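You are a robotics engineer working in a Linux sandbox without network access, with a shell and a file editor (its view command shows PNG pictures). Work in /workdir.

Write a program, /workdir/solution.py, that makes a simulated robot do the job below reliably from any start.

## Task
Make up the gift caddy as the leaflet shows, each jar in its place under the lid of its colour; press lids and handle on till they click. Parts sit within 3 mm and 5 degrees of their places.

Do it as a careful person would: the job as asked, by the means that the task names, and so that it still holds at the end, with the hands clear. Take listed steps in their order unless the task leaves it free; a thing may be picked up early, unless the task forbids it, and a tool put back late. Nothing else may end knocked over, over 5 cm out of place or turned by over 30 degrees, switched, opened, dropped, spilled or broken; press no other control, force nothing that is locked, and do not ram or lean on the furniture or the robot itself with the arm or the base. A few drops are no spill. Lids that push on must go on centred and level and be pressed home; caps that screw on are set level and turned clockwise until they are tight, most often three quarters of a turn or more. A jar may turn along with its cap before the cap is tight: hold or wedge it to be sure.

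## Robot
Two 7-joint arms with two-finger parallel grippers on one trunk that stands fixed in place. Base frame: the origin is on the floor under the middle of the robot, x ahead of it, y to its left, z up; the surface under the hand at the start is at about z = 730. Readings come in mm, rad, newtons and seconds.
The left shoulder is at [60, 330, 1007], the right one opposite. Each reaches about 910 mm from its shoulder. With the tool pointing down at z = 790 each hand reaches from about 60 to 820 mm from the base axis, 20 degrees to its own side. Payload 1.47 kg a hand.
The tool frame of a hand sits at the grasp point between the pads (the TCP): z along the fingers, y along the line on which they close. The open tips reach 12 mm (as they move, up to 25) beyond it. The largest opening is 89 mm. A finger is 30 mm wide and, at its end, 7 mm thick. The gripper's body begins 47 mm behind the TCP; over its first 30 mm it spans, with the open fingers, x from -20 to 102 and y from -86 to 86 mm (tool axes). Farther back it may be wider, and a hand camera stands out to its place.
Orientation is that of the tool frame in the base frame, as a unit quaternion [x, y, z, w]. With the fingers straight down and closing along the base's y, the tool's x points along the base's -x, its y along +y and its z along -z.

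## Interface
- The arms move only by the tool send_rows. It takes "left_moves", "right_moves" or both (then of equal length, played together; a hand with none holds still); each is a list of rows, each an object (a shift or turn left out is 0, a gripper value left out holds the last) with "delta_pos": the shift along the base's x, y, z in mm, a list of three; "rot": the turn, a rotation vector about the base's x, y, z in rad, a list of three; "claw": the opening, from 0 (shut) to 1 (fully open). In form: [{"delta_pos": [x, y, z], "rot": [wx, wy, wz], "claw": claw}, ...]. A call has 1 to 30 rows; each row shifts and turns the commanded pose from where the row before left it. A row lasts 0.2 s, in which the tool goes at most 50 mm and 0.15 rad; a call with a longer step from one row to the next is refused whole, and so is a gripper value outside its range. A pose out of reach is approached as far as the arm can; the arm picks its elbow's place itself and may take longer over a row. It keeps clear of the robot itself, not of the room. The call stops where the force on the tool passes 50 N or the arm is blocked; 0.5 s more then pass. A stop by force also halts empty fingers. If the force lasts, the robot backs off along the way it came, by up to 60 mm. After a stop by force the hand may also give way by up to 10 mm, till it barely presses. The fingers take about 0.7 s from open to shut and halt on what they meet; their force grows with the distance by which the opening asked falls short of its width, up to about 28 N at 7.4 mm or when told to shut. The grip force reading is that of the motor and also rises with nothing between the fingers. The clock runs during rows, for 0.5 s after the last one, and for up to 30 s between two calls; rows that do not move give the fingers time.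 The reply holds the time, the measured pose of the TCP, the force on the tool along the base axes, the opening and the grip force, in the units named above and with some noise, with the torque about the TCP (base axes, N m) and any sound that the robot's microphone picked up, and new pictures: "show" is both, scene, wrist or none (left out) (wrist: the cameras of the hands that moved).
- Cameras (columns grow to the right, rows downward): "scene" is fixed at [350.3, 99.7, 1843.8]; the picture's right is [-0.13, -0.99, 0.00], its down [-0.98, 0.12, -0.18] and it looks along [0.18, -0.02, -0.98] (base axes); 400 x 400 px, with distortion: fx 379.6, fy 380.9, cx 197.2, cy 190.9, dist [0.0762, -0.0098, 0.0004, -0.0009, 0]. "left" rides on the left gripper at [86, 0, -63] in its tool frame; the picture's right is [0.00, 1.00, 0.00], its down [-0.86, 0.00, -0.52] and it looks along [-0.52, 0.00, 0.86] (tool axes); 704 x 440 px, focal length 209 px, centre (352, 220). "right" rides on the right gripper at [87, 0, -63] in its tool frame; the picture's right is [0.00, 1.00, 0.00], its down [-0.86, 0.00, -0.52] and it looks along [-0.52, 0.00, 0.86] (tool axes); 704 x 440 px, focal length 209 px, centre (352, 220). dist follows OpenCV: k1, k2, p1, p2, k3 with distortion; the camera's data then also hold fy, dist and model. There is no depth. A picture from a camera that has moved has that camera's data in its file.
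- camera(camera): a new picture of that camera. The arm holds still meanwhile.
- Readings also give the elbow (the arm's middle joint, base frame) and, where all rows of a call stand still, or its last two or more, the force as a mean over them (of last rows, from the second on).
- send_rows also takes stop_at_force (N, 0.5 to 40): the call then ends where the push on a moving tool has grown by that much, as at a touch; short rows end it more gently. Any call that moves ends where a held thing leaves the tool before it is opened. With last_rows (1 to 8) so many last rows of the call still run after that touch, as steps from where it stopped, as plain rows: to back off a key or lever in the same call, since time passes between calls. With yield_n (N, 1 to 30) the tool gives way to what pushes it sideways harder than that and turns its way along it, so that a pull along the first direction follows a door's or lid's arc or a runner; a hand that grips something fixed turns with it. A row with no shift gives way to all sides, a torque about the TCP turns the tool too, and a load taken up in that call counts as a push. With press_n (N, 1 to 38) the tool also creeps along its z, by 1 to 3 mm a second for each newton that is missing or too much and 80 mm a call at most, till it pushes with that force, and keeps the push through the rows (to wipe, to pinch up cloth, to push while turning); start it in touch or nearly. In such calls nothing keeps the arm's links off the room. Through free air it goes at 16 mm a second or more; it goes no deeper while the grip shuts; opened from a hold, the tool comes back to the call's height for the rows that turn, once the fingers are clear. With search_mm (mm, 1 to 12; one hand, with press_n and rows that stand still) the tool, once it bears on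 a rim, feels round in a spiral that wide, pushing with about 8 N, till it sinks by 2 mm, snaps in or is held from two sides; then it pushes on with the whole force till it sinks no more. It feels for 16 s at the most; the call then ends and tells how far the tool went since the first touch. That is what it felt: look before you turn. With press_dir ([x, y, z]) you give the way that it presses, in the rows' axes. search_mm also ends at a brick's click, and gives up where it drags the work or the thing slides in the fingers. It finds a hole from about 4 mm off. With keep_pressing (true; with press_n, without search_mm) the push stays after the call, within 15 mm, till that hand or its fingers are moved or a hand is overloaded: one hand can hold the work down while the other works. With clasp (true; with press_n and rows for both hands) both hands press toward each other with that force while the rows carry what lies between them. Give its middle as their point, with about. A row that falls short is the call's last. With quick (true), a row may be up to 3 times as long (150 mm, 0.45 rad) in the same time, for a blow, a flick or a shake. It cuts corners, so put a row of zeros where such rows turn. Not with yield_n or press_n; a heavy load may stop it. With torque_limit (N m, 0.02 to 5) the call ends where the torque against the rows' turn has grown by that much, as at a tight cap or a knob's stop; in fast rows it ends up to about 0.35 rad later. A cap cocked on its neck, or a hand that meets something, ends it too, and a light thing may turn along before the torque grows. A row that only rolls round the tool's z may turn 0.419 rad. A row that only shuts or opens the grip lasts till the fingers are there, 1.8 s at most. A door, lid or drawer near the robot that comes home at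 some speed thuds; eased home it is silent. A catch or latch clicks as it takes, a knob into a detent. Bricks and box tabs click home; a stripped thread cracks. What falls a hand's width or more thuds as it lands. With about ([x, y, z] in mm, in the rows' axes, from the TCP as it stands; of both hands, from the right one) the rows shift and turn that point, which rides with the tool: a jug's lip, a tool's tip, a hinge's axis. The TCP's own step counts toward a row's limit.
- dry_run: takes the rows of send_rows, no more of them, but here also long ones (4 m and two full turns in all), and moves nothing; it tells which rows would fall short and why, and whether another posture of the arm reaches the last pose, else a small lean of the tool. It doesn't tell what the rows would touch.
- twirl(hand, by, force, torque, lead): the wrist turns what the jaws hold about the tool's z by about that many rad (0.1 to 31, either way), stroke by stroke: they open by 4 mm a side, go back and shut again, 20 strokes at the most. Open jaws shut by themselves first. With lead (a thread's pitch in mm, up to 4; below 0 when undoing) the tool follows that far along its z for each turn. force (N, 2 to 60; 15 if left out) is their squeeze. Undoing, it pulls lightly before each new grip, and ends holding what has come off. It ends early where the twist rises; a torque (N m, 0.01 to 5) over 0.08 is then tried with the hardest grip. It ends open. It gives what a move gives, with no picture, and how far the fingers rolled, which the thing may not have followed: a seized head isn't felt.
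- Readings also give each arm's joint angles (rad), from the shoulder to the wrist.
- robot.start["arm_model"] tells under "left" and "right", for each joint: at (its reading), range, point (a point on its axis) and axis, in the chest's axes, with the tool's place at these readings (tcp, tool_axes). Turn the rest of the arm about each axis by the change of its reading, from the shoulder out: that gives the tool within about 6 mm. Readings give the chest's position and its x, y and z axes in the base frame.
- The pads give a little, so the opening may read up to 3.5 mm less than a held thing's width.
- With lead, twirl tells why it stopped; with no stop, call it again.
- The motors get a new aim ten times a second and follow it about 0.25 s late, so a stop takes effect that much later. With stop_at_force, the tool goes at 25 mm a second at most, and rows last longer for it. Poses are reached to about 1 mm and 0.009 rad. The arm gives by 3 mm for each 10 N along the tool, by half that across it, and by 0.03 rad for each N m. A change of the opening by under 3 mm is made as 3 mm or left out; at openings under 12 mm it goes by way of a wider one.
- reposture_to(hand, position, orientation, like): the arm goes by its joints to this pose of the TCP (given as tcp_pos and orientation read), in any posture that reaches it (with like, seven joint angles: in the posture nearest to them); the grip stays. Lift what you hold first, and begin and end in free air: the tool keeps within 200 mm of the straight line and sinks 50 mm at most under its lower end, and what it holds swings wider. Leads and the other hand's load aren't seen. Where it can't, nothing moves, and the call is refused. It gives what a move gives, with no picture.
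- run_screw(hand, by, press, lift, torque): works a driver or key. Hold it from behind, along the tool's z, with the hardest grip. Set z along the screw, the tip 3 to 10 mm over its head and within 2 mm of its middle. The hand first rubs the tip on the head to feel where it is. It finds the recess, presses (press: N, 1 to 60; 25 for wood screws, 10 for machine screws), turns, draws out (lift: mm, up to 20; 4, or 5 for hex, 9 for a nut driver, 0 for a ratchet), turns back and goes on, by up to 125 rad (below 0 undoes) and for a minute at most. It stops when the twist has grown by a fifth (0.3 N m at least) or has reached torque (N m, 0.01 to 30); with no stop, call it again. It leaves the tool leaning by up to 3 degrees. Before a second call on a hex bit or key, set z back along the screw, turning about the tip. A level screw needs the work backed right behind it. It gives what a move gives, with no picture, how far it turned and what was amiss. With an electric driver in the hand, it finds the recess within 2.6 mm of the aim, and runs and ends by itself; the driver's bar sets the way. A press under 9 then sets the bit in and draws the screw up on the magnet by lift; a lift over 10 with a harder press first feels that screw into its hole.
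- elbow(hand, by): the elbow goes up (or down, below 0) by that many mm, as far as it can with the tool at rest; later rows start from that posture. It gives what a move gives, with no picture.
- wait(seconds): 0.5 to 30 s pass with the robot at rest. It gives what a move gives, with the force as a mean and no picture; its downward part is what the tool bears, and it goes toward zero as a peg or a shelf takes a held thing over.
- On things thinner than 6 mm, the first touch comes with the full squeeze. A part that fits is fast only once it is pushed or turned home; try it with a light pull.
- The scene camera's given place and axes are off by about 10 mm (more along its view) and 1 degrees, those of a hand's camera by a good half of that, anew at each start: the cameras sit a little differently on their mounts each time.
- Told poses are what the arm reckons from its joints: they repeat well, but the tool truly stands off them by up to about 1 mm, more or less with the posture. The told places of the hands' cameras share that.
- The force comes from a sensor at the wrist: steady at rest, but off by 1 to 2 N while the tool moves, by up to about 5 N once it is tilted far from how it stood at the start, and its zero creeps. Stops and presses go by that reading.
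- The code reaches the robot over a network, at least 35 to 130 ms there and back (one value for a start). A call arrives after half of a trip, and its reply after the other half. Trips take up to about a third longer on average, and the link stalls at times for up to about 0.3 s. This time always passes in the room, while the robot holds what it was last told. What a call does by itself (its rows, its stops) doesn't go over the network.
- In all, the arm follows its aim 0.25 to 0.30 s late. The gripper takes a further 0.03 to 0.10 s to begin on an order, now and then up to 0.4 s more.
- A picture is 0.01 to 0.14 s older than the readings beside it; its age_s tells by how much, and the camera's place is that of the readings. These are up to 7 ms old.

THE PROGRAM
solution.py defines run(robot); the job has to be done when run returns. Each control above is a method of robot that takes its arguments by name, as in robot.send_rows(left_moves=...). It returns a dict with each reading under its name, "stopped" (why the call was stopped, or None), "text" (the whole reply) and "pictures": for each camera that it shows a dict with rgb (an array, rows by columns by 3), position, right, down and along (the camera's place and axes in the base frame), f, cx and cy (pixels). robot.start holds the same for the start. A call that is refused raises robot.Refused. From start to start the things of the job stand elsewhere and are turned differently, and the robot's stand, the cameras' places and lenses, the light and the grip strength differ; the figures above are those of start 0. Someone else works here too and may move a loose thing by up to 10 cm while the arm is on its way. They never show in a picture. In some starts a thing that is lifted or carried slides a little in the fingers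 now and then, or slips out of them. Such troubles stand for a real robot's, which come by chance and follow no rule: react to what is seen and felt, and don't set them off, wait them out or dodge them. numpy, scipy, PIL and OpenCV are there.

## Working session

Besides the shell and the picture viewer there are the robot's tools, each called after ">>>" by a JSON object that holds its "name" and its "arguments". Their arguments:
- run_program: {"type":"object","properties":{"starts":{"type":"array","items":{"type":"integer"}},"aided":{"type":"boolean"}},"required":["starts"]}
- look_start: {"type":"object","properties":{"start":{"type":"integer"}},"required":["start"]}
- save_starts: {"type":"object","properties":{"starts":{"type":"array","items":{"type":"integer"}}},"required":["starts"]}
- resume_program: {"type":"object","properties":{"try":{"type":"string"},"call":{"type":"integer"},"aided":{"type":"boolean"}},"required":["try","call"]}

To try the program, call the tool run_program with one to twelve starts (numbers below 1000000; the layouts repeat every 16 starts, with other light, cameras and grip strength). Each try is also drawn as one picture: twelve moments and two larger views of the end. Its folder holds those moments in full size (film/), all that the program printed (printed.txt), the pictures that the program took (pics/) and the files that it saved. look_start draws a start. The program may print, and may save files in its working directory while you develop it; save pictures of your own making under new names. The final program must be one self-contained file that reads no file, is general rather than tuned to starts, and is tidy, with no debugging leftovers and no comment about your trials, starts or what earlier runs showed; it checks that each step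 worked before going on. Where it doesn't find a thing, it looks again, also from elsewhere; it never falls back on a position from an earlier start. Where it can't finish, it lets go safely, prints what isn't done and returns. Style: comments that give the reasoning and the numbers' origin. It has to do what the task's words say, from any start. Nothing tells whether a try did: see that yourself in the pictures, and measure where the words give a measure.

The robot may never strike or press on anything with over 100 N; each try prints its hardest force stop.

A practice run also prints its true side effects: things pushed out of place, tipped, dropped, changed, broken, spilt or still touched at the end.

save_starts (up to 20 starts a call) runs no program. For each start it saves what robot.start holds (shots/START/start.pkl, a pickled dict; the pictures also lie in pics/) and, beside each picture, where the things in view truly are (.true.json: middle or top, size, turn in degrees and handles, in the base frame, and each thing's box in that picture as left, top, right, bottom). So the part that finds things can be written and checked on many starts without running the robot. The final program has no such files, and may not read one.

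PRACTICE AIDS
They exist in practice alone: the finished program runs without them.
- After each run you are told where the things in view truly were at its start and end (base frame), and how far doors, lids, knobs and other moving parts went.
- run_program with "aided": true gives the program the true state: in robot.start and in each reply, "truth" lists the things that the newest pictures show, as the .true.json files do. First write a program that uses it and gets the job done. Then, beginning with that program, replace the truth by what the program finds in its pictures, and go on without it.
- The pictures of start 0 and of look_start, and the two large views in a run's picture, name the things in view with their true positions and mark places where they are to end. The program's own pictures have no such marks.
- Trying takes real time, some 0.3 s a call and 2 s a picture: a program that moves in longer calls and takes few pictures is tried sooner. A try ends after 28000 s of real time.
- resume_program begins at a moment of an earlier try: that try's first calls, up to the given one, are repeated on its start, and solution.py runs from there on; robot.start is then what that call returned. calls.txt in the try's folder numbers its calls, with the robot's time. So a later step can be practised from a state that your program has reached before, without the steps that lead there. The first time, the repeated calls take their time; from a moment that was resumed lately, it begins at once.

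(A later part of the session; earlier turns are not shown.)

```bash
cd /workdir && sed -n 520,1050p solution.py
```

```text
        # The told centre counts from the picture's corner, array indices from the first pixel's middle.
        self.centre = np.array([picture["cx"], picture["cy"]]) - 0.5
        self.smooth = cv2.GaussianBlur(self.rgb.astype(np.float32), (0, 0), 0.6)

    @property
    def eye(self):
        return self.camera[:3, 3]

    def project(self, points):
        local = (points - self.eye) @ self.camera[:3, :3]
        return self.centre + self.focal * local[..., :2] / np.maximum(local[..., 2:], 1e-3)

    def tints(self, points):
        return tint(lookup(self.smooth, self.project(points)) / self.white)

    def rays(self, pixels):
        """Unit rays through pixels, in the camera's own axes."""
        return unit(np.c_[(pixels - self.centre) / self.focal, np.ones(len(pixels))])

    def shows(self, points, others=()):
        pixels = self.project(points)
        seen = ((pixels > 3) & (pixels < np.array(self.rgb.shape[1::-1]) - 4)).all(axis=1)
        for solids, grow in ((self.blind, 1.5), (others, -0.4)):
            for solid in solids:
                seen[seen] = ~solid.hides(self.eye, points[seen], grow)
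        return seen

    def depths(self, solids):
        """How far each pixel sees until it meets one of the solids; 2 m at the most."""
        rows, columns = self.rgb.shape[:2]
        ends = carry(self.camera, 2000 * self.rays(np.mgrid[2:rows:4, 2:columns:4][::-1].reshape(2, -1).T))
        depths = 2000 * np.min([solid.entry(self.eye, ends, 1.5) for solid in solids], axis=0).astype(np.float32)
        nearest = cv2.erode(depths.reshape(rows // 4, -1), None)
        return cv2.resize(nearest, (columns, rows), interpolation=cv2.INTER_NEAREST)

    def clear(self):
        """1 at each pixel that the hand leaves free; 0 at the others and round the border."""
        return np.pad(self.depths(self.blind)[1:-1, 1:-1] == 2000, 1).astype(np.float32)

    def outline(self, edges, T):
        """Where the rows of an edge table lie for this view (base frame), and their directions."""
        points, ways, radii = carry(T, edges[:, :3]), edges[:, 3:6] @ T[:3, :3].T, edges[:, 6:]
        across = np.cross(ways, points - self.eye)
        sight = 1 - (radii / np.linalg.norm(across, axis=1, keepdims=True)) ** 2
        # A rod that is seen end-on has no outline along it; such rows get no direction.
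        return points + radii * unit(across) / np.sqrt(np.maximum(sight, 0.1)), ways * (sight > 0.1)


def nudge(freedom, amounts):
    """A small change of pose along the named freedoms (mm, degrees)."""
    change = dict.fromkeys(("x", "y", "z", "roll", "pitch", "yaw"), 0.0)
    change.update(zip(freedom, amounts))
    values = np.array(list(change.values()))
    return pose(values[:3], Rotation.from_rotvec(np.radians(values[3:])).as_matrix())


PROFILE_STEP = 0.5      # pixels
FAINT_EDGE = 0.035      # change of colour per pixel, as a share of the brightness, that counts half


def edge_profiles(shape, T, views, freedom, others, width):
    """For each visible edge point: how strong an edge the picture shows at each offset across
    it, and how many pixels it moves that way per unit of each freedom."""
    offsets = np.arange(-width, width + 0.1, PROFILE_STEP)
    solids = [solid.placed(T) for solid in shape.opaque] + list(others)
    strengths, slopes = [np.zeros((0, len(offsets) - 2))], [np.zeros((0, len(freedom)))]
    for view in views:
        points, ways = view.outline(shape.edges, T)
        along = view.project(points + ways) - view.project(points)
        # An edge seen nearly end-on covers too few pixels to count.
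        seen = view.shows(points, solids) & (np.linalg.norm(along, axis=1) > 0.2)
        if not seen.any():
            continue
        pixels, along = view.project(points[seen]), unit(along[seen])
        normals = along[:, ::-1] * (1, -1)
        across = pixels[:, None] + offsets[:, None] * normals[:, None]
        colours = sum(lookup(view.smooth, across + step * along[:, None]) for step in (-1, 0, 1)) / 3
        change = np.linalg.norm(colours[:, 2:] - colours[:, :-2], axis=2) / (2 * PROFILE_STEP)
        strengths.append(change / (np.linalg.norm(colours, axis=2).mean(axis=1, keepdims=True) + 60))
        moved = [view.project(view.outline(shape.edges[seen], T @ nudge(freedom, step))[0])
                 for step in 0.1 * np.eye(len(freedom))]
        slopes.append(np.array([((m - pixels) * normals).sum(axis=1) / 0.1 for m in moved]).T)
    return np.vstack(strengths), np.vstack(slopes)


def best_on_grid(strengths, slopes, spans):
    """The change of pose, each freedom within its span, that lays the most points on edges."""
    pace = np.sqrt((slopes ** 2).mean(axis=0)) + 1e-6
    # Steps of about 0.8 pixels, but no more than some 10000 changes in all.
    most = int(10000 ** (1 / len(spans))) // 2
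    counts = np.clip(np.ceil(spans * pace / 0.8), 1, most).astype(int)
    changes = np.array(list(itertools.product(*[np.linspace(-s, s, 2 * n + 1) for s, n in zip(spans, counts)])))
    thin = slice(None, None, len(slopes) // 500 + 1)
    scores = strengths[thin] / (strengths[thin] + FAINT_EDGE)
    columns = np.rint(changes @ slopes[thin].T / PROFILE_STEP).astype(int) + scores.shape[1] // 2
    total = scores[np.arange(len(scores)), np.clip(columns, 0, scores.shape[1] - 1)].mean(axis=1)
    # Of two equally good poses take the one nearer the guess.
    return changes[np.argmax(total - 0.01 * ((changes / spans) ** 2).sum(axis=1))]


def nearest_peaks(strengths):
    """Offset (pixels) and trust (0 to 1) of the edge that lies nearest the middle of each profile."""
    left, mid, right = strengths[:, :-2], strengths[:, 1:-1], strengths[:, 2:]
    offsets = (np.arange(mid.shape[1]) - mid.shape[1] // 2) * PROFILE_STEP
    trust = (mid >= left) * (mid > right) * mid ** 2 / (mid ** 2 + FAINT_EDGE ** 2)
    pick = np.arange(len(mid)), np.argmax(trust / (1 + offsets ** 2), axis=1)
    summit = (right - left) / (2 * (2 * mid - left - right) + 1e-9) * PROFILE_STEP
    return np.where(trust[pick] > 0, offsets[pick[1]] + summit[pick], 0), trust[pick]


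def fit(shape, T, views, spans, others=()):
    """Lays a shape's edges on the pictures' edges. spans tells, by freedom in the shape's own
    frame, how far the pose may be off. Gives the pose and its support: the share of the edges
    in view that the pictures bear out, 0 if too little is in view."""
    freedom, spans = list(spans), np.array(list(spans.values()), float)
    strengths, slopes = edge_profiles(shape, T, views, freedom, others, 2)
    if len(slopes) < 12:
        return T, 0.0
    width = min(40, int(np.percentile(np.abs(slopes) @ spans, 90)) + 2)
    amounts = best_on_grid(*edge_profiles(shape, T, views, freedom, others, width), spans)
    for tolerance in (1.0, 0.7, 0.5, 0.5):
        strengths, slopes = edge_profiles(shape, T @ nudge(freedom, amounts), views, freedom, others, 3)
        if len(slopes) < 12:
            return T, 0.0
        offsets, trust = nearest_peaks(strengths)
        weights = trust / (1 + (offsets / tolerance) ** 2) ** 2
        # A freedom that the pictures hardly show stays near the guess.
        hold = 4 / spans ** 2
        normal = slopes.T @ (slopes * weights[:, None]) + np.diag(hold)
        amounts = amounts + np.linalg.solve(normal, slopes.T @ (weights * offsets) - hold * amounts)
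    return T @ nudge(freedom, amounts), float(np.mean(trust * (np.abs(offsets) < 0.8)))


# ---------------------------------------------------------------- finding the camera's true mount

def matched_rays(views):
    """Features that two views share: both views' numbers and the ray in each (camera axes)."""
    sift = cv2.SIFT_create(contrastThreshold=0.02, enable_precise_upscale=True)
    found = []
    for view in views:
        keys, codes = sift.detectAndCompute(cv2.cvtColor(view.rgb, cv2.COLOR_RGB2GRAY), None)
        pixels = np.array([key.pt for key in keys])
        found.append((pixels, np.sqrt(codes / codes.sum(axis=1, keepdims=True))))
    rows = []
    for i, j in itertools.combinations(range(len(views)), 2):
        pairs = cv2.BFMatcher().knnMatch(found[i][1], found[j][1], k=2)
        clear = [(a.queryIdx, a.trainIdx) for a, b in pairs if a.distance < 0.75 * b.distance]
        first, second = np.array(clear, int).reshape(-1, 2).T
        u, v = found[i][0][first], found[j][0][second]
        # What stays at its place in the picture is part of the hand.
        rows.append(np.c_[np.tile((i, j), (len(u), 1)), views[i].rays(u), views[j].rays(v)][
            np.linalg.norm(u - v, axis=1) > 4])
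    return np.vstack(rows)


def crossings(cameras, matches):
    """Where each match's two rays pass each other, and the angle (rad) by which they miss."""
    A, B = cameras[matches[:, 0].astype(int)], cameras[matches[:, 1].astype(int)]
    a = np.einsum("nij,nj->ni", A[:, :3, :3], matches[:, 2:5])
    b = np.einsum("nij,nj->ni", B[:, :3, :3], matches[:, 5:8])
    base, normal = B[:, :3, 3] - A[:, :3, 3], np.cross(a, b)
    square = (normal ** 2).sum(axis=1) + 1e-12
    s, t = ((np.cross(base, ray) * normal).sum(axis=1) / square for ray in (b, a))
    miss = (unit(normal) * base).sum(axis=1) / np.hypot(s, t)
    return A[:, :3, 3] + s[:, None] * a, np.where((s > 60) & (t > 60), miss, 1.0)


def calibrate(pictures, tools, mount):
    """The camera's pose in the tool frame, from pictures taken at the given tool poses with the
    fingers wide open, starting from the told mount. Also gives points of the room, triangulated.

    The room's features, seen from several sides, fix how the camera is turned but only roughly
    where it sits; the fingers, whose size is known, then fix the place to a few tenths of a mm."""
    views = [View(picture, tool @ mount) for picture, tool in zip(pictures, tools)]
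    matches = matched_rays(views)
    points, miss = crossings(np.array([view.camera for view in views]), matches)
    matches = matches[(np.abs(miss) < 0.06) & (np.abs(points[:, 2] - TABLE - 150) < 220)]
    # Of all pictures' median only the hand is left sharp.
    median = dict(pictures[0], rgb=np.median([picture["rgb"] for picture in pictures], axis=0))

    def poses(x):
        changes = x.reshape(-1, 6)
        turns = Rotation.from_rotvec(np.radians(changes[:, 3:])).as_matrix()
        own, *slack = [pose(change[:3], turn) for change, turn in zip(changes, turns)]
        return mount @ own, np.array([tool @ play @ mount @ own for tool, play in zip(tools, slack)])

    def misfit(x, softness, spread):
        pixels = crossings(poses(x)[1], matches)[1] * views[0].focal / softness
        return np.r_[np.sign(pixels) * np.sqrt(np.log1p(pixels ** 2)) * softness / 0.3, x / spread]

    # Each told tool pose may be off by some 0.5 mm and 0.1 degrees of its own.
    play = np.tile([0.5] * 3 + [0.1] * 3, len(tools))
    x = np.zeros(6 + len(play))
    for softness, place_spread, span in ((8, 15, 0), (3, 15, 0), (1, 15, 7), (0.5, 0.1, 2), (0.5, 0.1, 1)):
        spread = np.r_[[place_spread] * 3, [1.0] * 3, play]
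        x = least_squares(misfit, x, args=(softness, spread), x_scale=spread, max_nfev=12).x
        if span:
            mount, x[:6] = poses(x)[0], 0
            off = fit(FINGER_OUTLINE, pose(), [View(median, mount)], dict(x=span, y=span, z=span))[0]
            mount = shifted(mount, -off[:3, 3])
    points, miss = crossings(poses(x)[1], matches)
    return mount, points[np.abs(miss) * views[0].focal < 0.7]


# ---------------------------------------------------------------- searching the table

class Plan:
    """A part of the table as if seen from straight above. Each view is laid onto a level plane;
    only the edges that truly lie at that plane's height fall on each other in all of them."""

    CELL = 2.0

    def __init__(self, views, low, high):
        self.views, self.corner = views, np.array(low, float)
        self.size = tuple(int(n) for n in (np.array(high) - low) / self.CELL)
        self.places = np.dstack(np.meshgrid(*[np.arange(n) for n in self.size])) * self.CELL + self.corner
        self.edges = functools.cache(self.edges)

    def laid(self, view, z):
        """The view's colours on the plane, and how sharply it sees each cell (0: not at all)."""
        lens = np.array([[view.focal, 0, view.centre[0]], [0, view.focal, view.centre[1]], [0, 0, 1]])
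        cells = np.array([[self.CELL, 0, self.corner[0]], [0, self.CELL, self.corner[1]], [0, 0, z], [0, 0, 1]])
        warp = lens @ inverse(view.camera)[:3] @ cells
        colours, clear = (cv2.warpPerspective(image, warp, self.size, flags=cv2.INTER_LINEAR | cv2.WARP_INVERSE_MAP)
                          for image in (view.smooth, view.clear))
        height, aside = view.eye[2] - z, self.places - view.eye[:2]
        ahead = aside @ view.camera[:2, 2] > height * view.camera[2, 2]
        # The solid angle under which the camera sees a cell, scaled to 1 for 300 mm straight below.
        angle = 300 ** 2 * max(height, 0) / ((aside ** 2).sum(axis=2) + height ** 2) ** 1.5
        return colours, (clear * ahead * angle).astype(np.float32)

    def edges(self, z):
        """For each cell a complex number: its size tells how clear an edge lies there at this
        height, its angle is twice the edge's direction, so that dark and light sides count alike."""
        total, weights = 0, 0.05
        for view in self.views:
            colours, weight = self.laid(view, z)
            dx, dy = (cv2.Sobel(colours, -1, *order, scale=1 / 8) for order in ((1, 0), (0, 1)))
            doubled = ((dy - 1j * dx) ** 2).sum(axis=2)
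            strength = np.sqrt(np.abs(doubled)) / (np.linalg.norm(colours, axis=2) + 60)
            total = total + weight * doubled / (np.abs(doubled) + 1e-6) * strength / (strength + FAINT_EDGE)
            weights = weights + weight
        return total / weights

    def places_for(self, shape, base, levels, yaws, count):
        """The likeliest poses of a shape that stands at height base, judged by its level edges at
        the given heights above that; each height counts alike."""
        lying = shape.edges[np.abs(shape.edges[:, 5]) < 0.7]
        rows = [lying[np.abs(lying[:, 2] - level) < 1] for level in levels]
        padded = [fft.next_fast_len(n + 80) for n in self.size[::-1]]
        fields = [fft.fft2(self.edges(base + level), padded) for level in levels]
        scores = []
        for yaw in yaws:
            spectrum = 0
            for field, edges in zip(fields, rows):
                ways = (edges[:, 3] + 1j * edges[:, 4]) * np.exp(1j * np.radians(yaw))
                points = (edges[:, 0] + 1j * edges[:, 1]) * np.exp(1j * np.radians(yaw)) + 1j * ways * edges[:, 6]
                stencil = np.zeros(padded, np.complex64)
                cells = [np.rint(part / self.CELL).astype(int) for part in (points.imag, points.real)]
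                np.add.at(stencil, tuple(cells), ways ** 2 / len(edges) / len(levels))
                spectrum = spectrum + field * np.conj(fft.fft2(stencil))
< truncated lines 263-266 >
...-best[cell])[:count]
        return [standing(*self.places[cell], base, yaws[turn[cell]]) for cell in peaks]


# ---------------------------------------------------------------- reading the pictures

# For each colour, with the table taken as white: its hue in degrees (red 0, green 120), how far that
# may be off, and the saturation that sets it apart from the wood. The dividers' pale wood has a hue
# of 36, more where it is overexposed; the caddy's dark wood has 26.
COLOURS = dict(red=(1, 20, 0.4), orange=(23, 20, 0.6), yellow=(50, 20, 0.55), green=(124, 20, 0.2),
               blue=(-140, 20, 0.2), pink=(-28, 20, 0.2), pale=(48, 17, 0.13))


def white_of(views):
    """The colour of the table, which is mostly bare, in the view where it is least shaded."""
    spots = np.array(list(itertools.product(range(330, 850, 20), range(-450, 450, 20), [TABLE])))
    colours = (lookup(view.smooth, view.project(spots[view.shows(spots)])) for view in views)
    return max((np.median(seen, axis=0) for seen in colours), key=sum)


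def tint_at(paint, T, views, solids, least=0.0):
    """The prevailing tint of a thing's paint at T; a patch counts only in the views that see it,
    and not just edge-on. It is grey unless the views together see more than the least share."""
    points, facing = carry(T, paint[:, :3]), unit(paint[:, 3:]) @ T[:3, :3].T
    seen = [view.shows(points, solids) & ((unit(view.eye - points) * facing).sum(axis=1) > 0.2) for view in views]
    tints = np.concatenate([view.tints(points)[patches] for view, patches in zip(views, seen)])
    return np.median(tints.real) + 1j * np.median(tints.imag) if len(tints) > least * len(paint) else 0j


def mismatch(found, colour):
    """Below 1 if a tint passes for that colour; a nearly grey one passes for none."""
    hue, slack, _ = COLOURS[colour]
    return abs(wrapped(np.degrees(np.angle(found)) - hue)) / slack + 4 * (abs(found) < 0.14)


class Silhouette:
    """Tells where a thing of one colour lies, however it has fallen: where its paint covers the most
    pixels of that colour in the views, and the fewest others that no known solid accounts for."""

    def __init__(self, paint, colour, views, solids):
        self.middle = paint[:, :3].mean(axis=0)
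        self.rng, self.views, self.maps = np.random.default_rng(0), views, []
        self.paint = self.rng.permutation(paint - (*self.middle, 0, 0, 0)).astype(np.float32)
        for view in views:
            tints = tint(cv2.GaussianBlur(view.smooth, (0, 0), 0.6) / view.white)
            has = (mismatch(tints, colour) < 1) & (np.abs(tints) > COLOURS[colour][2])
            self.maps.append(np.dstack([has * view.clear, ~has, view.depths(solids) * view.clear]))

    def discount(self, points):
        """The colour won't count where it may be that of another thing, given by its points."""
        for view, layers in zip(self.views, self.maps):
            own = np.ones(layers.shape[:2], np.float32)
            cv2.fillConvexPoly(own, cv2.convexHull(view.project(points).clip(-2000, 2000).astype(np.int32)), 0)
            layers[..., 0] *= cv2.erode(own, None)

    def covers(self, places, turns, blur=0.5, patches=None):
        """The score of each pose of the thing's middle. On blurred pictures a thin thing would drown
        in its surroundings, so these count the less against it."""
        points, facing = (self.paint[:patches, i:i + 3] @ turns.as_matrix().swapaxes(1, 2) for i in (0, 3))
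        # It rests on the table, or at most on a jar in the caddy.
        places[:, 2] = np.clip(places[:, 2], TABLE - points[..., 2].min(axis=1), TABLE + 80 + self.middle[2])
        points, total = points + places[:, None], 0
        for view, layers in zip(self.views, self.maps):
            layers = np.dstack([cv2.GaussianBlur(layers[..., :2], (0, 0), blur), layers[..., 2]])
            pro, contra, depths = lookup(layers, view.project(points)).transpose(2, 0, 1)
            sight = view.eye - points
            far = np.linalg.norm(sight, axis=2)
            votes = pro * (far < depths + 8 * blur + 6) - contra / (1 + blur) * (far < depths + 3)
            total += (votes * (facing * sight).sum(axis=2).clip(0) / far ** 3).sum(axis=1)
        return total

    def score(self, T):
        return self.covers(carry(T, [self.middle]), Rotation.from_matrix([T[:3, :3]]))[0]

    def search(self, low, high):
        """The best poses over a part of the table. Random poses climb by random steps, at first on
        blurred pictures and with few patches; the steps shrink, and the worse poses drop out."""
        spots = self.rng.uniform((*low, TABLE), (*high, TABLE + 100), (int(np.prod(np.subtract(high, low))), 3))
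        likely = sum(lookup(layers[..., 0], view.project(spots)) for view, layers in zip(self.views, self.maps))
        places, turns = spots[np.argsort(-likely)[:4000]], Rotation.random(4000, self.rng)
        keep, levers = np.argsort(-self.covers(places, turns, 5, 80)), self.paint[:, :3].std(axis=0) @ (1 - np.eye(3))
        for count, reach in zip(np.geomspace(120, 6, 24).astype(int), np.geomspace(20, 2, 24)):
            tries = np.repeat(keep[:count], 32)
            # Each pose also competes as it is.
            steps = self.rng.normal(size=(len(tries), 6)) * reach * self.rng.random((len(tries), 6)) ** 2
            steps[::32] = 0
            turns = turns[tries]
            places = places[tries] + turns.apply(steps[:, :3])
            turns = turns * Rotation.from_rotvec(steps[:, 3:] / levers)
            scores = self.covers(places, turns, reach / 4, 9000 // count).reshape(count, -1)
            keep = (32 * np.arange(count) + scores.argmax(axis=1))[np.argsort(-scores.max(axis=1))]
        return [pose(places[i] - turns[i].apply(self.middle), turns[i].as_matrix()) for i in keep]


def pocket_sign(T, views):
    """Above 0 if the caddy at T has its pocket on its -x side, where it breaks the even look of
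    the wall's foot (by 30 % and more; shadows alone make 10 %). 0 if that side is not in view."""
    spots = carry(T, list(itertools.product((-79, -82.5, -85), (-80, -60, 60, 80, -25, -8, 8, 25), [20])))
    changes = []
    for view in views:
        if view.shows(spots, CADDY.at(T)).all():
            beside, pocket = lookup(view.smooth, view.project(spots)).reshape(3, 2, 4, 3).mean(axis=2).swapaxes(0, 1)
            changes.append(np.linalg.norm(pocket - beside) / np.linalg.norm(beside) - 0.2)
    return np.median(changes) if changes else 0.0


def print_sign(T, views):
    """Above 0 if the card at T has its print on its -y face: the brightness then varies by over
    10 %, on the plain face by under 5 %. 0 if that face is not in view."""
    spots = carry(T, list(itertools.product(range(-28, 29, 2), [-2], range(22, 62, 2))))
    greys = [lookup(view.smooth, view.project(spots)).sum(axis=1) for view in views
             if unit(spots[0] - view.eye) @ T[:3, 1] > 0.25 and view.shows(spots).all()]
    return np.median([grey.std() / grey.mean() - 0.07 for grey in greys]) if greys else 0.0


def notch_sign(shape, T, views):
    """The higher, the better the views bear out a divider with its notches where T has them."""
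    return fit(shape, T, views, dict(x=0.5))[1]


def foot_sign(T, views):
    """The higher, the likelier a lying jar has its foot where T has it. The crackers colour that
    place from every side; as far from the label the other way, some view sees only the table."""
    spots = carry(T, list(itertools.product(range(-14, 15, 4), range(-14, 15, 4), (8, 11, 14))))
    return min((np.abs(view.tints(spots)).mean() for view in views if view.shows(spots).all()), default=0.08)


def hollow_sign(T, views):
    """Above 0 if a lid has its open side where T has it. A view into that side shows the inner
    wall darker by 30 % and more, while the top is even to within 10 %."""
    votes = 0.0
    for view in views:
        facing = unit(view.eye - carry(T, LID_HEIGHT / 2 * UP)) @ T[:3, 2]
        spots = carry(T, [(*radius * way, LID_HEIGHT * (facing > 0)) for way in ring(40) for radius in (12, 19, 23)])
        if abs(facing) > 0.35 and view.shows(spots).all():
            grey = lookup(view.smooth, view.project(spots)).max(axis=1)
            votes += np.sign(facing) * np.clip(np.percentile(grey, 8) / np.median(grey) - 0.84, -0.1, 0.15)
    return votes


def find_leaflet(points, views, near):
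    """The leaflet's pose: the steep plane that holds most of the room's points around `near`."""
    points = points[(points[:, 2] > TABLE + 35) & (np.linalg.norm(points[:, :2] - near[:2], axis=1) < 380)]
    a, b, c = points[np.random.default_rng(0).integers(len(points), size=(3, 400))]
    normals = unit(np.cross(b - a, c - a))
    close = np.abs(normals @ points.T - (normals * a).sum(axis=1, keepdims=True)) < 4
    steep = np.linalg.norm(normals[:, :2], axis=1) > 0.7
    points = points[close[np.argmax(close.sum(axis=1) * steep)]]
    middle = points.mean(axis=0)
    back = np.linalg.svd(points - middle, full_matrices=False)[2][2]
    back = back * np.sign(back[0])
    across = unit(np.cross(back, UP))
    rising = np.cross(across, back)
    foot = middle - rising * (middle[2] - TABLE) / rising[2]
    foot = foot + across * np.mean(np.percentile((points - foot) @ across, (2, 98)))
    return fit(LEAFLET, pose(foot, np.c_[across, back, rising]), views, dict(x=70))[0]


def find_wall(plan):
    """The wall, which stands just beyond the long straight edge of the table on the left."""
    along_x = plan.edges(TABLE).real.mean(axis=1) * (plan.places[:, 0, 1] > 400)
    edge = plan.places[np.argmax(along_x), 0, 1] if along_x.max() > 0.25 else plan.places[-1, 0, 1]
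    return box((-500, 1500), (edge + 18, edge + 300), (0, 2000))


class Clutter:
    """Whatever else lies on the table: the places where no view sees the bare top though no known
    thing hides it. It serves as a solid of a finger's length in height."""

    T, reach, TOP = pose(), np.inf, TABLE + 45

    def __init__(self, plan, known):
        bare = np.zeros(plan.size[::-1], bool)
        for view in plan.views:
            colours, weight = plan.laid(view, TABLE)
            colours = colours / view.white
            bare |= (weight > 0.05) & (np.abs(tint(colours)) < 0.15) & (colours.max(axis=2) > 0.33)
        spots = np.c_[plan.places[~bare], np.full((~bare).sum(), TABLE + 2)]
        hidden = ~np.any([view.shows(spots, known) for view in plan.views], axis=0)
        bare[~bare] = hidden | (np.min([solid.distance(spots) for solid in known], axis=0) < 8)
        bare = cv2.morphologyEx(bare.astype(np.uint8), cv2.MORPH_CLOSE, np.ones((3, 3)))
        self.corner, self.room = plan.corner, cv2.distanceTransform(bare, cv2.DIST_L2, 5) * plan.CELL

    def distance(self, points):
        aside = lookup(self.room, (points[:, :2] - self.corner) / Plan.CELL)
        return np.hypot(aside, np.maximum(points[:, 2] - self.TOP, 0))


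# ---------------------------------------------------------------- kinds of things

# A fit's support from which on a thing counts as seen, and that which will do just where it is expected.
SURE, FAINT = 0.4, 0.25


@dataclasses.dataclass
class Kind:
    shape: Shape
    levels: tuple               # heights of the level edges by which it is searched for
    width: int                  # between the pads
    gaps: tuple = ()            # the opening to come with, and the one to let go with
    grasps: list = ()           # the tool's poses in its frame
    turns: list = (pose(),)     # the turns that leave it the same
    leans: list = (pose(),)     # how it may give way when it is gripped
    half: float = 0.0           # of a flat part: half its length
    paint: np.ndarray = None    # the patches that show its colour
    sure: float = SURE          # the support with which it counts as seen, also a little off its known place
    near: float = 2.0           # within so many mm of its known place a faint support will do
    sign: object = None         # tells from the views if a pose is right, rather than that pose flipped
    flip: np.ndarray = None
    steepest: float = 42.0      # tilted by more degrees than this, it has fallen over
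    fallen: "Kind" = None       # what it is when it has fallen over
    spare: "Kind" = None        # the same thing in another grip, for getting it out of a tight spot
    lies: np.ndarray = None     # of a fallen kind: its axes when it lies flat
    rolls: tuple = (0, 180)     # of a fallen kind: the turns about its own z (degrees) that leave it the same
    righted: list = ()          # of a fallen round kind: the poses on the table to which one grip can turn it
    sink: float = 0.0           # how far the tips press on beyond the grasp, to feel the table

    @property
    def is_round(self):
        return len(self.turns) > 2

    @property
    def rests(self):
        """Some poses in which it can be set on the table as it is."""
        rest = pose() if self.lies is None else self.shape.resting(self.lies)
        return [rest] if self.is_round else [turn @ rest for turn in ANY_WAY[::3]]

    def when(self, T):
        """The kind that it is in this pose."""
        return self.fallen.when(T) if self.fallen and tilt_of(T) > self.steepest else self

    def as_gripped(self, T):
        """The poses that it may take as the pads close on it. A flat part that leans is straightened,
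        and slides up between them by as much as its foot would sink."""
        ways = [T @ lean for lean in self.leans]
        if self.lies is None and not self.is_round and tilt_of(T) > 8:
            axis, pivot = unit(np.cross(T[:3, 2], UP)), carry(T, 0.75 * self.levels[0] * UP)
            straightened = [swung(axis, share * min(tilt_of(T), 36), pivot) @ T for share in (0.5, 1)]
            ways += [way @ pose((T - way)[2, 3] / way[2, 2] * UP) for way in straightened]
        return ways

    def face_up(self, T):
        """Of the poses in which a fallen thing is the same, the one that its grasps are meant for."""
        if self.lies is None:
            return T
        return max((T @ standing(0, 0, 0, roll) for roll in self.rolls), key=lambda T: T[2, :3] @ self.lies[2])

    def right_way(self, T, views):
        if not self.sign:
            return self.face_up(T)
        return max(self.face_up(T), self.face_up(T @ self.flip), key=lambda T: self.sign(T, views))


ANY_WAY = [standing(0, 0, 0, yaw) for yaw in range(-180, 180, 15)]
ROUND_TILTS = (-16, -8, 0, 8, 15, 22, 30, 38, 46, 53, 60)
BOTH_WAYS = [pose(), standing(0, 0, 0, 180)]


def pinches(offsets, levels, tilts, width, yaws=(0,)):
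    return [pinch(x, level, yaw, tilt, width)
            for x, level, tilt, yaw in itertools.product(offsets, levels, tilts, yaws)]


# The fingers lean to reach far. On a jar they stay 2 mm above the caddy's rim, on a lid 2 mm above
# the table. A short divider is taken beside its middle, where the long one will cross it; the card
# near an end, so that the finger behind it finds room between two lids.
```

```bash
cd /workdir && sed -n 1050,1520p solution.py
```

```text
# near an end, so that the finger behind it finds room between two lids.
JARS = Kind(JAR, (JAR_HEIGHT, *BAND), 54, (78, 64), pinches([0], [RIM - FLOOR + 2], (*ROUND_TILTS, 67), 54),
            ANY_WAY, paint=cylinder(JAR_RADIUS + 0.3, *BAND).coat(4, (0, 1)), near=4)
LIDS = Kind(LID, (12.8,), 58, (80, 68), pinches([0], [2], ROUND_TILTS, 58),
            ANY_WAY, paint=cylinder(28.5, 0, LID_HEIGHT).coat(4), steepest=100,
            sign=hollow_sign, flip=swung(X, 180, LID_HEIGHT / 2 * UP))
LONG, SHORT = (
    Kind(shape, (40,), 4, (28, 20), pinches(offsets, (10, 20), (0, 12, 24, 36, 46), 4), BOTH_WAYS, half=half,
         paint=shape.solids[0].coat(4))
    for shape, offsets, half in ((LONG_DIVIDER, (0, -58, 58), 105), (SHORT_DIVIDER, (-26, 26), 69)))
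CARDS = Kind(CARD, (68,), 3, (24, 13), pinches((-32, 32), [58], (0,), 3, (0, 180)),
             leans=[swung(X, lean, 63 * UP) for lean in (0, -6, -10, -13, 6, 10, 13)], half=35,
             sign=print_sign, flip=BOTH_WAYS[1])
HANDLES = Kind(HANDLE, (BAR,), 16, (50, 40), pinches((0, -25), [BAR - 19], (0, 15, 30, 45, 55, 65, 72), 16),
               BOTH_WAYS, half=123, paint=HANDLE.solids[-1].coat(4))
# The caddy is taken by an end wall, beside the handle's socket.
WALL_PINCHES = [end @ pose(109 * Y) @ grasp for end in BOTH_WAYS
                for grasp in pinches((-34, 34), [18], (-8, -4, 0, 4, 8), 6, (0, 180))]
CADDIES = Kind(CADDY, (RIM,), 6, (30, 26), WALL_PINCHES, half=134, sure=0.5, sign=pocket_sign, flip=BOTH_WAYS[1])


def can_fall(kind, lies, where, grasps, **changes):
    """Tells how a kind is taken when it has fallen over; the grasps count from a height on its own axis."""
    grasps = [pose(where * UP, lies.T) @ grasp for grasp in grasps]
    kind.fallen = dataclasses.replace(kind, **dict(lies=lies, levels=(), turns=[pose()], grasps=grasps) | changes)


def edge_pinches(*offsets):
    """Grasps across a divider's long edges, beside where the other hand will take it over. They are
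    also rolled, for one that lies aslant; toward its top edge only at an end and with the camera
    outward, or the other hand would find no room."""
    return [pose(axes=spin(X, roll)) @ pinch(x, level - 20 * np.sin(np.radians(abs(roll))), yaw, 0, 40)
            for roll, level in itertools.product((0, -14, 14, -28, 28), (-0.8, 0.5))
            for x, yaw in itertools.product(np.r_[offsets, np.negative(offsets)], (0, 180))
            if roll <= 0 or x == max(offsets) * (-1 if yaw else 1)]


# An edge pinch would buckle the card, so the card is taken up only where it still stands or leans.
for divider, offsets in ((LONG, (42, 65, 88)), (SHORT, (20, 36, 52))):
    can_fall(divider, spin(X, 90), 20, edge_pinches(*offsets), width=40, gaps=(53, 53), sink=6,
             flip=swung(X, 180, 20 * UP), sign=functools.partial(notch_sign, divider.shape))
can_fall(HANDLES, spin(X, 90), BAR, pinches((-25, 25), [-5], (0, 15, 30), 16, (0, 180)), gaps=(36, 36))
can_fall(JARS, spin(Y, 90), 38, pinches((0, -12), [-15], (0, -10, -20, -32, -44, 15, 30), 54, (0, 180)),
         shape=LYING_JAR, gaps=(74, 68), rolls=range(360), sign=foot_sign, flip=swung(X, 180, np.mean(BAND) * UP),
         steepest=138, righted=ANY_WAY)
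# What is upside down is first set on its side. A lid's top then faces the robot, from where it can be taken again.
can_fall(JARS.fallen, spin(X, 180), JAR_HEIGHT, pinches([0], [RIM - FLOOR + 2], (0, 30, 46, 58, 67, -25), 54),
         shape=UPTURNED_JAR, gaps=JARS.gaps, turns=ANY_WAY, rolls=[0], sign=None, righted=JARS.fallen.rests)
can_fall(LIDS, spin(X, 180), LID_HEIGHT, pinches([0], [2], (0, 30, 46, 58, -25), 58), turns=ANY_WAY,
         righted=[turn @ LID.resting(spin(Y, -90), 0.8) for turn in ANY_WAY[8:17]])
# A jar that has rolled against something is taken by its ends. The pads reach 17 mm past its axis,
# so that they bear on the rim of its mouth.
JARS.fallen.spare = dataclasses.replace(JARS.fallen, width=70, gaps=(88, 82), grasps=[
    pose(JAR_HEIGHT / 2 * UP, spin(Y, 90).T @ tool_axes(yaw, tilt)) @ pose((17 - tip_length(70)) * UP)
    for yaw in (90, -90) for tilt in (0, 15, 30, 45, 58, -15)])
# A handle whose grip has fallen against something is taken by a rod: beside the grip, or at a leg.
HANDLES.fallen.spare = dataclasses.replace(HANDLES.fallen, width=10, gaps=(28, 28), grasps=[
    pose(BAR * UP, spin(X, 90).T) @ standing(side * x, y, 0, yaw) @ grasp
    for side in (1, -1) for x, y, yaw in ((66, 0, 0), (SOCKET_Y, 55, 90))
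    for grasp in pinches([0], [-3], (0, 25), 10, (0, 180))])


class Thing:
    """A part of the kit. It stands by itself, or rides with a parent: a hand, the caddy, a jar."""

    def __init__(self, name, kind, seat=None, colour=None):
        self.name, self.seat, self.colour = name, seat, colour
        self.kind = self.upright_kind = kind
        self.parent, self.local, self.origin = None, None, None
        self.lost = self.done = False
        self.futile = []        # the directions in which it has been dragged in vain

    @property
    def pose(self):
        return self.parent.pose @ self.local if self.parent else self.local

    def put(self, T, parent=None):
        self.parent, self.local = parent, inverse(parent.pose) @ T if parent else T

    def lay(self, T):
        """It rests by itself in this pose, which also tells its kind."""
        self.kind, self.lost = self.upright_kind.when(T), False
        self.put(self.kind.face_up(T))

    def solids(self):
        return self.kind.shape.at(self.pose)


# ---------------------------------------------------------------- one arm

class Trouble(Exception):
    """A step did not work out."""


class Impasse(Trouble):
    """A step can't be done, so that trying it again is of no use."""


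class Arm:
    """Moves one arm and keeps its latest readings. Every move starts from the measured pose, so
    what a stop or a sagging load did to the commanded pose never adds up."""

    FARTHEST, NEAREST = 637.0, 215.0     # shoulder to wrist, with some bend left in the elbow

    def __init__(self, robot, side):
        self.robot, self.side, self.sign = robot, side, 1 if side == "left" else -1
        self.linkage = Linkage(robot.start, side)
        self.rest = pose((350, self.sign * 320, 980), tool_axes(0, 10))
        self.rest_joints = next(self.linkage.postures(self.rest))
        self.load, self.white, self.partner = None, None, None
        self.clicked, self.hindered, self.mishaps = False, False, 0     # since it has last gripped something
        self.note(robot.start)
        self.idle_force = self.force
        told = robot.start["pictures"][side]
        axes = Rotation.from_matrix(np.c_[told["right"], told["down"], told["along"]]).as_matrix()
        self.mount = inverse(self.pose) @ pose(told["position"], axes)

    def read(self, reply):
        self.note(reply)
        self.partner.note(reply)

    def note(self, reply):
        own = {key[len(self.side) + 1:]: value for key, value in reply.items() if key.startswith(self.side + "_")}
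        self.pose = pose(own["tcp_pos"], Rotation.from_quat(own["orientation"]).as_matrix())
        self.force, self.joints = np.array(own["force"]), np.array(own["joint angles"])
        self.opening, self.stopped = own["opening"], reply["stopped"]
        self.clicked |= "snap" in (reply.get("heard") or "")

    def send(self, rows, **options):
        for first in range(0, len(rows), 30):
            reply = self.robot.send_rows(**{self.side + "_moves": rows[first:first + 30]}, **options)
            self.read(reply)
            if self.stopped:
                break
        return reply

    def move(self, *goals, step=35.0, guard=None):
        """Goes straight from pose to pose, `step` mm a row; with a guard (N) only until it feels
        that much. Tells whether it went the whole way."""
        if all(steps_between(self.pose, goal, 2.5) == 1 for goal in goals) and not guard:
            return True
        rows = []
        for A, B in zip((self.pose, *goals), goals):
            count = steps_between(A, B, step)
            rows += [dict(delta_pos=list((B - A)[:3, 3] / count), rot=list(turn_between(A, B) / count))] * count
        self.send(rows, **({"stop_at_force": guard} if guard else {}))
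        return not self.stopped

    def swing(self, goal, joints):
        """Goes by the joints, which also puts the elbow in its place. Tells whether it got there."""
        try:
            self.read(self.robot.reposture_to(hand=self.side, position=list(goal[:3, 3]), like=list(joints),
                                              orientation=list(Rotation.from_matrix(goal[:3, :3]).as_quat())))
        except self.robot.Refused:
            return False
        return not self.stopped

    def leave_wall(self):
        """Sets the upper arm upright, with the hand 0.4 rad toward the middle. On that way the elbow's
        lean only shrinks, whereas a direct swing to the rest may take it farther out first. An elbow
        that hangs inward comes up where it is, or the hand would sink, and then leans to the front."""
        hangs, roll = self.joints[1] > 0.2, self.joints[6] / 2
        for turn, lean, bend in [(1.3 * self.joints[0], 0, 1.9), (0, 0.3, 1.6)] if hangs else [(0, 0, 1.9)]:
            joints = np.array([turn, lean, 0.4 - turn, bend, 0, np.pi - bend - lean, roll])
            self.swing(self.linkage.forward(joints)[0], joints)

    def grip(self, opening):
        if abs(opening - self.opening) > 1.5:
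            self.send([dict(claw=min(1.0, opening / WIDE_OPEN))])

    def press(self, most, deepest):
        """Pushes straight down until it hears a click (True), or feels `most` N or has sunk by
        `deepest` mm (False), and eases off again.

        The arm gives about 1 mm for each newton, mostly at its shoulder. So the push is made as a
        turn about the shoulder, and what still pulls sideways is taken out from step to step;
        otherwise the hand would drag the work along."""
        anchor, lever = self.pose, self.pose[:3, 3] - self.linkage.shoulder
        turn = 3.5 * np.cross(UP, lever) / (lever[:2] @ lever[:2])
        total = np.r_[-(self.force - self.idle_force)[2] * UP, 0, 0, 0]
        while not self.clicked and total[2] > -2 * most - deepest:
            push, off = self.force - self.idle_force, (anchor - self.pose)[:3, 3]
            if push[2] > most or off[2] > deepest:
                break
            shift = np.cross(turn, lever) + (0.7 * off + 0.12 * push) * (1, 1, 0)
            self.send([dict(delta_pos=list(shift), rot=list(turn))])
            total += np.r_[shift, turn]
            if self.stopped:
                return self.clicked     # a stop eases off by itself
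        # The hand stays as deep as it has sunk, or it would lift the work.
        total[2] += max(0, (anchor - self.pose)[2, 3] - 1)
        self.send([dict(delta_pos=list(-total[:3] / 4), rot=list(-total[3:] / 4))] * 4)
        return self.clicked

    def wipe(self, shift):
        """Goes along at 20 mm a second, pressing down with 5 N."""
        count = int(np.linalg.norm(shift) / 4)
        rows = [dict(delta_pos=[0, 0, 0])] * 4 + [dict(delta_pos=list(shift / count))] * count
        self.send(rows, press_n=5, press_dir=[0, 0, -1], yield_n=15)

    def picture(self):
        # A picture is up to 0.14 s older than its readings, so the hand first comes to rest.
        reply = self.send([dict(delta_pos=[0, 0, 0])] * 2, show="wrist")
        self.idle_force = self.force
        return reply["pictures"][self.side]

    def view(self, picture, tool, hidden_by=()):
        own = [solid.placed(tool) for solid in fingers(self.opening) + HAND_BODY[:1]]
        return View(picture, tool @ self.mount, own + list(hidden_by), self.white)

    def reaches(self, T, spare=0):
        return self.NEAREST + spare < self.linkage.stretch(T) < self.FARTHEST - spare

    def is_resting(self):
        return np.linalg.norm((self.pose - self.rest)[:3, 3]) < 15

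    def bearing(self, place):
        """The direction (degrees) from the shoulder to a place."""
        out = place - self.linkage.shoulder
        return np.degrees(np.arctan2(out[1], out[0]))

    def bends(self, joints):
        """The arm's course from shoulder to hand as rows of point and radius, as the cameras see
        it. The housings of elbow and wrist stand out along their axes, to the arm's own side."""
        T, points, axes = self.linkage.forward(joints)
        elbow, wrist, out = points[3], points[5], self.sign * axes
        forearm = out[4] * np.sign(out[4] @ (wrist - elbow))
        return np.array([(*points[1], 62), (*elbow, 60), (*(elbow + 78 * out[3]), 66),
                         (*(wrist - 275 * forearm + 65 * out[3]), 48), (*(wrist - 250 * forearm), 48),
                         (*(wrist - 165 * forearm), 42), (*(wrist + 62 * out[5]), 42), (*wrist, 44),
                         (*carry(T, -self.linkage.wrist_back * UP), 44), (*carry(T, -170 * UP), 44)])

    def links(self, joints):
        """The arm as a string of balls, no more than 35 mm apart."""
        bends = self.bends(joints)
        return np.vstack([np.linspace(a, b, int(np.linalg.norm(b - a) / 35) + 2) for a, b in zip(bends, bends[1:])])

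    def hand(self, T=None):
        T = self.pose if T is None else T
        return [solid.placed(T) for solid in fingers(self.opening) + HAND_BODY + [HAND_CAMERA]]

    def solids(self, at_rest=False):
        T, joints = (self.rest, self.rest_joints) if at_rest else (self.pose, self.joints)
        bends = self.bends(joints)
        return self.hand(T) + [tube(a[3] + 10, a[:3], b[:3]) for a, b in zip(bends, bends[1:])]

    def skin(self, slide=0):
        """The hand with what it holds, in the tool frame; the load also as if it had slid down."""
        held = [carry(inverse(self.pose) @ raised(self.load.pose, -by), self.load.kind.shape.skin)
                for by in {0, slide} if self.load]
        return np.vstack([hand_skin(round(self.opening))] + held)


# ---------------------------------------------------------------- what stands where

# The leaflet's plan of the jars, back row first and from left to right, in the caddy's frame.
CELLS = dict(red=(36, 72), yellow=(36, 0), green=(36, -72), pink=(-36, 72), blue=(-36, 0), orange=(-36, -72))
LID_HOME = 60.0         # a closed lid's underside above the jar's
LIDS_TOP = FLOOR + LID_HOME + LID_HEIGHT
CARD_FALL = 8.0         # the card slides the last mm by itself, where the lids leave no room for a finger
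HANDLE_HOME = 10.0
# From its seat to where a card stands on the pocket's front wall and leans on the caddy's rim.
PERCHED = pose((0, -3.5, POCKET_TOP - POCKET_FLOOR), spin(X, -10))

# Where the left camera goes to see the table (place, yaw, tilt, roll); the right one mirrors it.
# The turns about all three axes are what reveals the camera's mount.
SURVEY = [((560, 250, 1090), 0, 30, 0), ((700, 260, 1060), 0, 48, 0), ((620, 100, 1070), -45, 25, 15),
          ((520, 120, 1050), -90, 10, 0), ((560, 330, 1050), 55, 15, -15), ((480, 200, 1080), -20, 38, -18),
          ((600, 60, 1020), -10, 5, 0)]
TOP = (270, -620), (1010, 720)      # the corners of the part of the table where the kit is laid out
WHOLE_TOP = (190, -620), (1010, 720)    # a jar can roll right up to the front edge

TUMBLING = dict(x=4, y=4, z=4, roll=8, pitch=4, yaw=4)      # the spans of a fit in all freedoms
SLOTTED = dict(x=3, y=1, z=6, roll=3, pitch=3)              # those for a flat part in its slot


def overviews(arm, offset=(0, 0, 0)):
    """The tool's poses for a look over the table."""
    return [pose(np.add(place, offset) * (1, arm.sign, 1) - axes @ CAMERA_AT, axes) for place, yaw, tilt, roll in SURVEY
            for axes in [tool_axes(arm.sign * yaw, tilt, arm.sign * roll)]]


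def search(plan, shape, base, levels, yaws, count):
    """The likeliest poses of a shape, each fitted to the views, with its support."""
    spans = dict(x=5, y=5, yaw=3) if len(yaws) > 1 else dict(x=5, y=5)
    return [fit(shape, T, plan.views, spans) for T in plan.places_for(shape, base, levels, yaws, count)]


class Table:
    """The arms, the kit and all that is in their way."""

    def __init__(self, robot):
        self.robot, self.arms = robot, [Arm(robot, "left"), Arm(robot, "right")]
        self.arms[1].partner, self.arms[0].partner = self.arms
        self.caddy = Thing("caddy", CADDIES)
        self.dividers = [Thing("long divider", LONG, standing(0, 0, FLOOR, 90), "pale"),
                         Thing("first short divider", SHORT, standing(0, 36, FLOOR), "pale"),
                         Thing("second short divider", SHORT, standing(0, -36, FLOOR), "pale")]
        self.jars = [Thing(f"{colour} jar", JARS, standing(*cell, FLOOR), colour) for colour, cell in CELLS.items()]
        self.lids = [Thing(f"{jar.colour} lid", LIDS, raised(jar.seat, LID_HOME), jar.colour) for jar in self.jars]
        self.card = Thing("card", CARDS, standing(-78.5, 0, POCKET_FLOOR, -90))
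        self.handle = Thing("handle", HANDLES, standing(0, 0, HANDLE_HOME, 90), "red")
        self.parts = [*self.dividers, *self.jars, *self.lids, self.card, self.handle]
        self.fixtures, self.ground, self.rack, self.leaflet = [], [], [], None

    def solids(self, *but):
        """All that is known to stand there, but for some things and whatever rides with them."""
        things = [thing for thing in [self.caddy] + self.parts
                  if thing.local is not None and thing not in but and thing.parent not in but]
        return self.fixtures + [solid for thing in things for solid in thing.solids()]

    def obstacles(self, arm, *but, other_rests=False):
        return self.solids(arm, *but) + arm.partner.solids(other_rests) + self.ground

    def look(self, arm):
        return arm.view(arm.picture(), arm.pose, arm.partner.hand())

    def survey(self):
        """Finds the cameras' mounts and everything on the table; if need be, from more places."""
        views, points = [], []
        # The left elbow may begin right next to the wall.
        self.arms[0].leave_wall()
        for arm in self.arms[::-1]:
            arm.swing(arm.rest, arm.rest_joints)
            arm.grip(WIDE_OPEN)
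        # What is still faint after a second round will be seen from nearer before it is gripped.
        for offset, least in (((0, 0, 0), SURE + 0.04), ((-70, -30, -20), FAINT + 0.03)):
            for arm in self.arms:
                pictures, tools = [], []
                for T in overviews(arm, offset):
                    if any(arm.swing(T, joints) for joints in arm.linkage.postures(T)):
                        pictures.append(arm.picture())
                        tools.append(arm.pose)
                arm.swing(arm.rest, arm.rest_joints)
                arm.mount, seen = calibrate(pictures, tools, arm.mount)
                arm.white = white_of(map(arm.view, pictures, tools))
                points.append(seen)
                views += map(arm.view, pictures, tools)
            plan = Plan(views, *TOP)
            missing = self.identify(plan, least)
            if not missing:
                self.leaflet = find_leaflet(np.vstack(points), views, self.caddy.pose[:3, 3])
                self.fixtures += LEAFLET.at(self.leaflet)
                self.add_wall(find_wall(plan))
                self.ground = [Clutter(plan, self.solids()), box((200, 1200), (-1500, 1500), (TABLE - 40, TABLE))]
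                return
        raise Trouble("can't find the " + ", ".join(missing))

    def add_wall(self, wall):
        self.fixtures.append(wall)
        for arm in self.arms:
            arm.linkage.leftmost = wall.T[1, 3] - wall.half[1] - 170

    def identify(self, plan, least):
        """Finds the kit in a plan of the whole table, and tells what lacks the least support."""
        views, base, missing = plan.views, TABLE + STAND_FLOOR, []
        for thing in self.parts:
            thing.local = None

        def best(name, found):
            T, support = max(found, key=lambda pair: pair[1], default=(pose(), 0))
            if support < least:
                missing.append(name)
            return T

        self.caddy.put(CADDIES.right_way(best("caddy", search(plan, CADDY, TABLE, (RIM,), range(0, 180, 3), 3)), views))
        # A flat part alone looks like any straight edge, so each is searched for with its stand.
        filled = sum((shape.moved(slot) for shape, slot in RACK_SLOTS), RACK)
        rack = best("dividers", search(plan, filled, base, (40, -2), range(0, 360, 3), 3))
        for divider, (shape, slot) in zip(self.dividers, RACK_SLOTS):
            divider.put(fit(shape, rack @ slot, views, dict(x=8, y=2, yaw=1))[0])
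        self.handle.put(best("handle", search(plan, HANDLE + HANDLE_STAND, base, (BAR, 35.5, -2), range(0, 180, 3), 3)))
        self.rack = RACK.at(rack)
        self.fixtures = self.rack + HANDLE_STAND.at(self.handle.pose)
        # The card has play in its stand, so it is fitted once more by itself.
        stands = search(plan, CARD + CARD_STAND, base, (68, 14.5, -4), range(0, 180, 6), 12)
        card = best("card", [fit(CARD, T, views, dict(x=3, y=3), CARD_STAND.at(T))
                             for T, _ in stands if self.has_room(CARD, T)])
        self.card.put(CARDS.right_way(card, views))
        self.fixtures += CARD_STAND.at(card)
        for things in (self.jars, self.lids):
            kind = things[0].kind
            found = [(T, support) for T, support in search(plan, kind.shape, TABLE, kind.levels, (0,), 16)
                     if support > least and self.has_room(kind.shape, T)]
            tints = [tint_at(kind.paint, T, views, kind.shape.at(T)) for T, _ in found]
            errors = np.array([[mismatch(tint, thing.colour) for tint in tints] for thing in things])
            # A lid faintly resembles the jar of its colour; a tenth more support outweighs a better hue.
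            costs = np.where(errors < 1, errors - [10 * support for _, support in found], 1)
            named = {i: j for i, j in zip(*linear_sum_assignment(costs)) if errors[i, j] < 1}
            for i, thing in enumerate(things):
                if i in named:
                    thing.put(found[named[i]][0])
                else:
                    missing.append(thing.name)
        return missing

    def fitted(self, thing, views, spans, frame=None, guess=None, kind=None):
        """A thing's pose as new views show it, and its support. The fit starts from its known pose
        and the spans count in a level frame there, unless others are given."""
        guess = thing.pose if guess is None else guess
        frame = standing(*guess[:3, 3], yaw_of(guess)) if frame is None else frame
        local = inverse(frame) @ guess
        riders = [solid for part in self.parts if part.parent is thing
                  for solid in part.kind.shape.at(guess @ part.local)]
        T, support = fit((kind or thing.kind).shape.moved(local), frame, views, spans, self.solids(thing) + riders)
        return T @ local, support

    def refit(self, thing, views, spans, near=0):
        """Corrects a thing's pose from new views, and tells whether they bear it out."""
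        T, support = self.fitted(thing, views, spans)
        # Faint edges, such as a clear jar's from above, will do if they are just where expected.
        is_near = np.linalg.norm((T - thing.pose)[:3, 3]) < max(near, thing.kind.near)
        seen = support > (FAINT if is_near else thing.kind.sure)
        if seen:
            thing.put(T, thing.parent)
        return seen

    def has_room(self, shape, T, *but):
        """Whether a shape at T rests on something and is a thing of its own, not some known thing
        seen again: a clear jar's foot looks much like a lid, and the caddy's wall like a divider."""
        points, solids = carry(T, shape.skin[:, :3]), self.solids(*but)
        height, gaps = points[:, 2].min() - TABLE, np.array([solid.distance(points) for solid in solids])
        if height < -12 or min(gaps.min(), height) > 10:
            return False
        if shape in (LONG_DIVIDER, SHORT_DIVIDER):
            # It is only 4 mm thick, and may lie face to face with something.
            return np.percentile(gaps.min(axis=0), 75) > 3
        if shape is LID and height > 0.5:
            # It is hollow, so off the table it can hang right over the rack's posts.
            gaps = gaps[[solid not in self.rack for solid in solids]]
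        return np.median(gaps.min(axis=0)) > 5

    def sightings(self, thing, views, guesses, spans, astray):
        """Support and pose for those guesses at a thing that the views bear out."""
        def possible(T):
            # The leaflet shows the lids nearly life-size; a fit to those reaches through its face.
            if BEHIND_LEAFLET.placed(self.leaflet).distance(carry(T, kind.shape.skin[:, :3])).min() < 0:
                return False
            # Where a thing would be all but hidden, any stray edge would bear it out.
            tint = thing.colour and tint_at(kind.paint, T, views, kind.shape.at(T) + self.solids(thing), 0.2)
            # In the caddy's shade a divider takes on the dark wood's hue.
            return ((not thing.colour or mismatch(tint, thing.colour) < 1 + 0.25 * (thing in self.dividers))
                    and self.has_room(kind.shape, T, thing, *astray))

        for T in guesses:
            kind = thing.upright_kind.when(T)
            if possible(T):
                for _ in range(2):
                    frame = T @ pose(kind.shape.edges[:, :3].mean(axis=0))
                    frame = frame if spans is TUMBLING else pose(frame[:3, 3])
                    T, support = self.fitted(thing, views, spans, frame, T, kind)
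                if support > SURE and possible(T):
                    yield support, kind.right_way(T, views)

    def standing_still(self, thing, plan, astray):
        """The sightings of a thing that has only been moved."""
        kind = thing.upright_kind
        base = TABLE + STAND_FLOOR * (thing in (self.card, self.handle))
        guesses = plan.places_for(kind.shape, base, kind.levels, (0,) if kind.is_round else range(0, 180, 3), 40)
        if thing is self.card and thing.origin is not None:
            # Any straight edge looks like its top, but away from the caddy it can stand only in its stand.
            guesses = [T for T in guesses if np.linalg.norm((T - thing.origin)[:3, 3]) < 25]
        return list(self.sightings(thing, plan.views, guesses, dict(x=6, y=6, yaw=4), astray))

    def in_cells(self, jar, views):
        """The sightings of a jar that has dropped into a free cell, either way up. The wood tinges
        its label there, so the crackers have to tell the colour."""
        for cell in (self.caddy.pose @ other.seat for other in self.jars if other is jar or not other.done):
            if mismatch(tint_at(CRACKERS, cell, views, self.solids(jar)), jar.colour) < 1:
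                for guess in (cell, cell @ swung(X, 180, JAR_HEIGHT / 2 * UP)):
                    T, support = self.fitted(jar, views, dict(x=7, y=7), cell, guess, JARS.when(guess))
```

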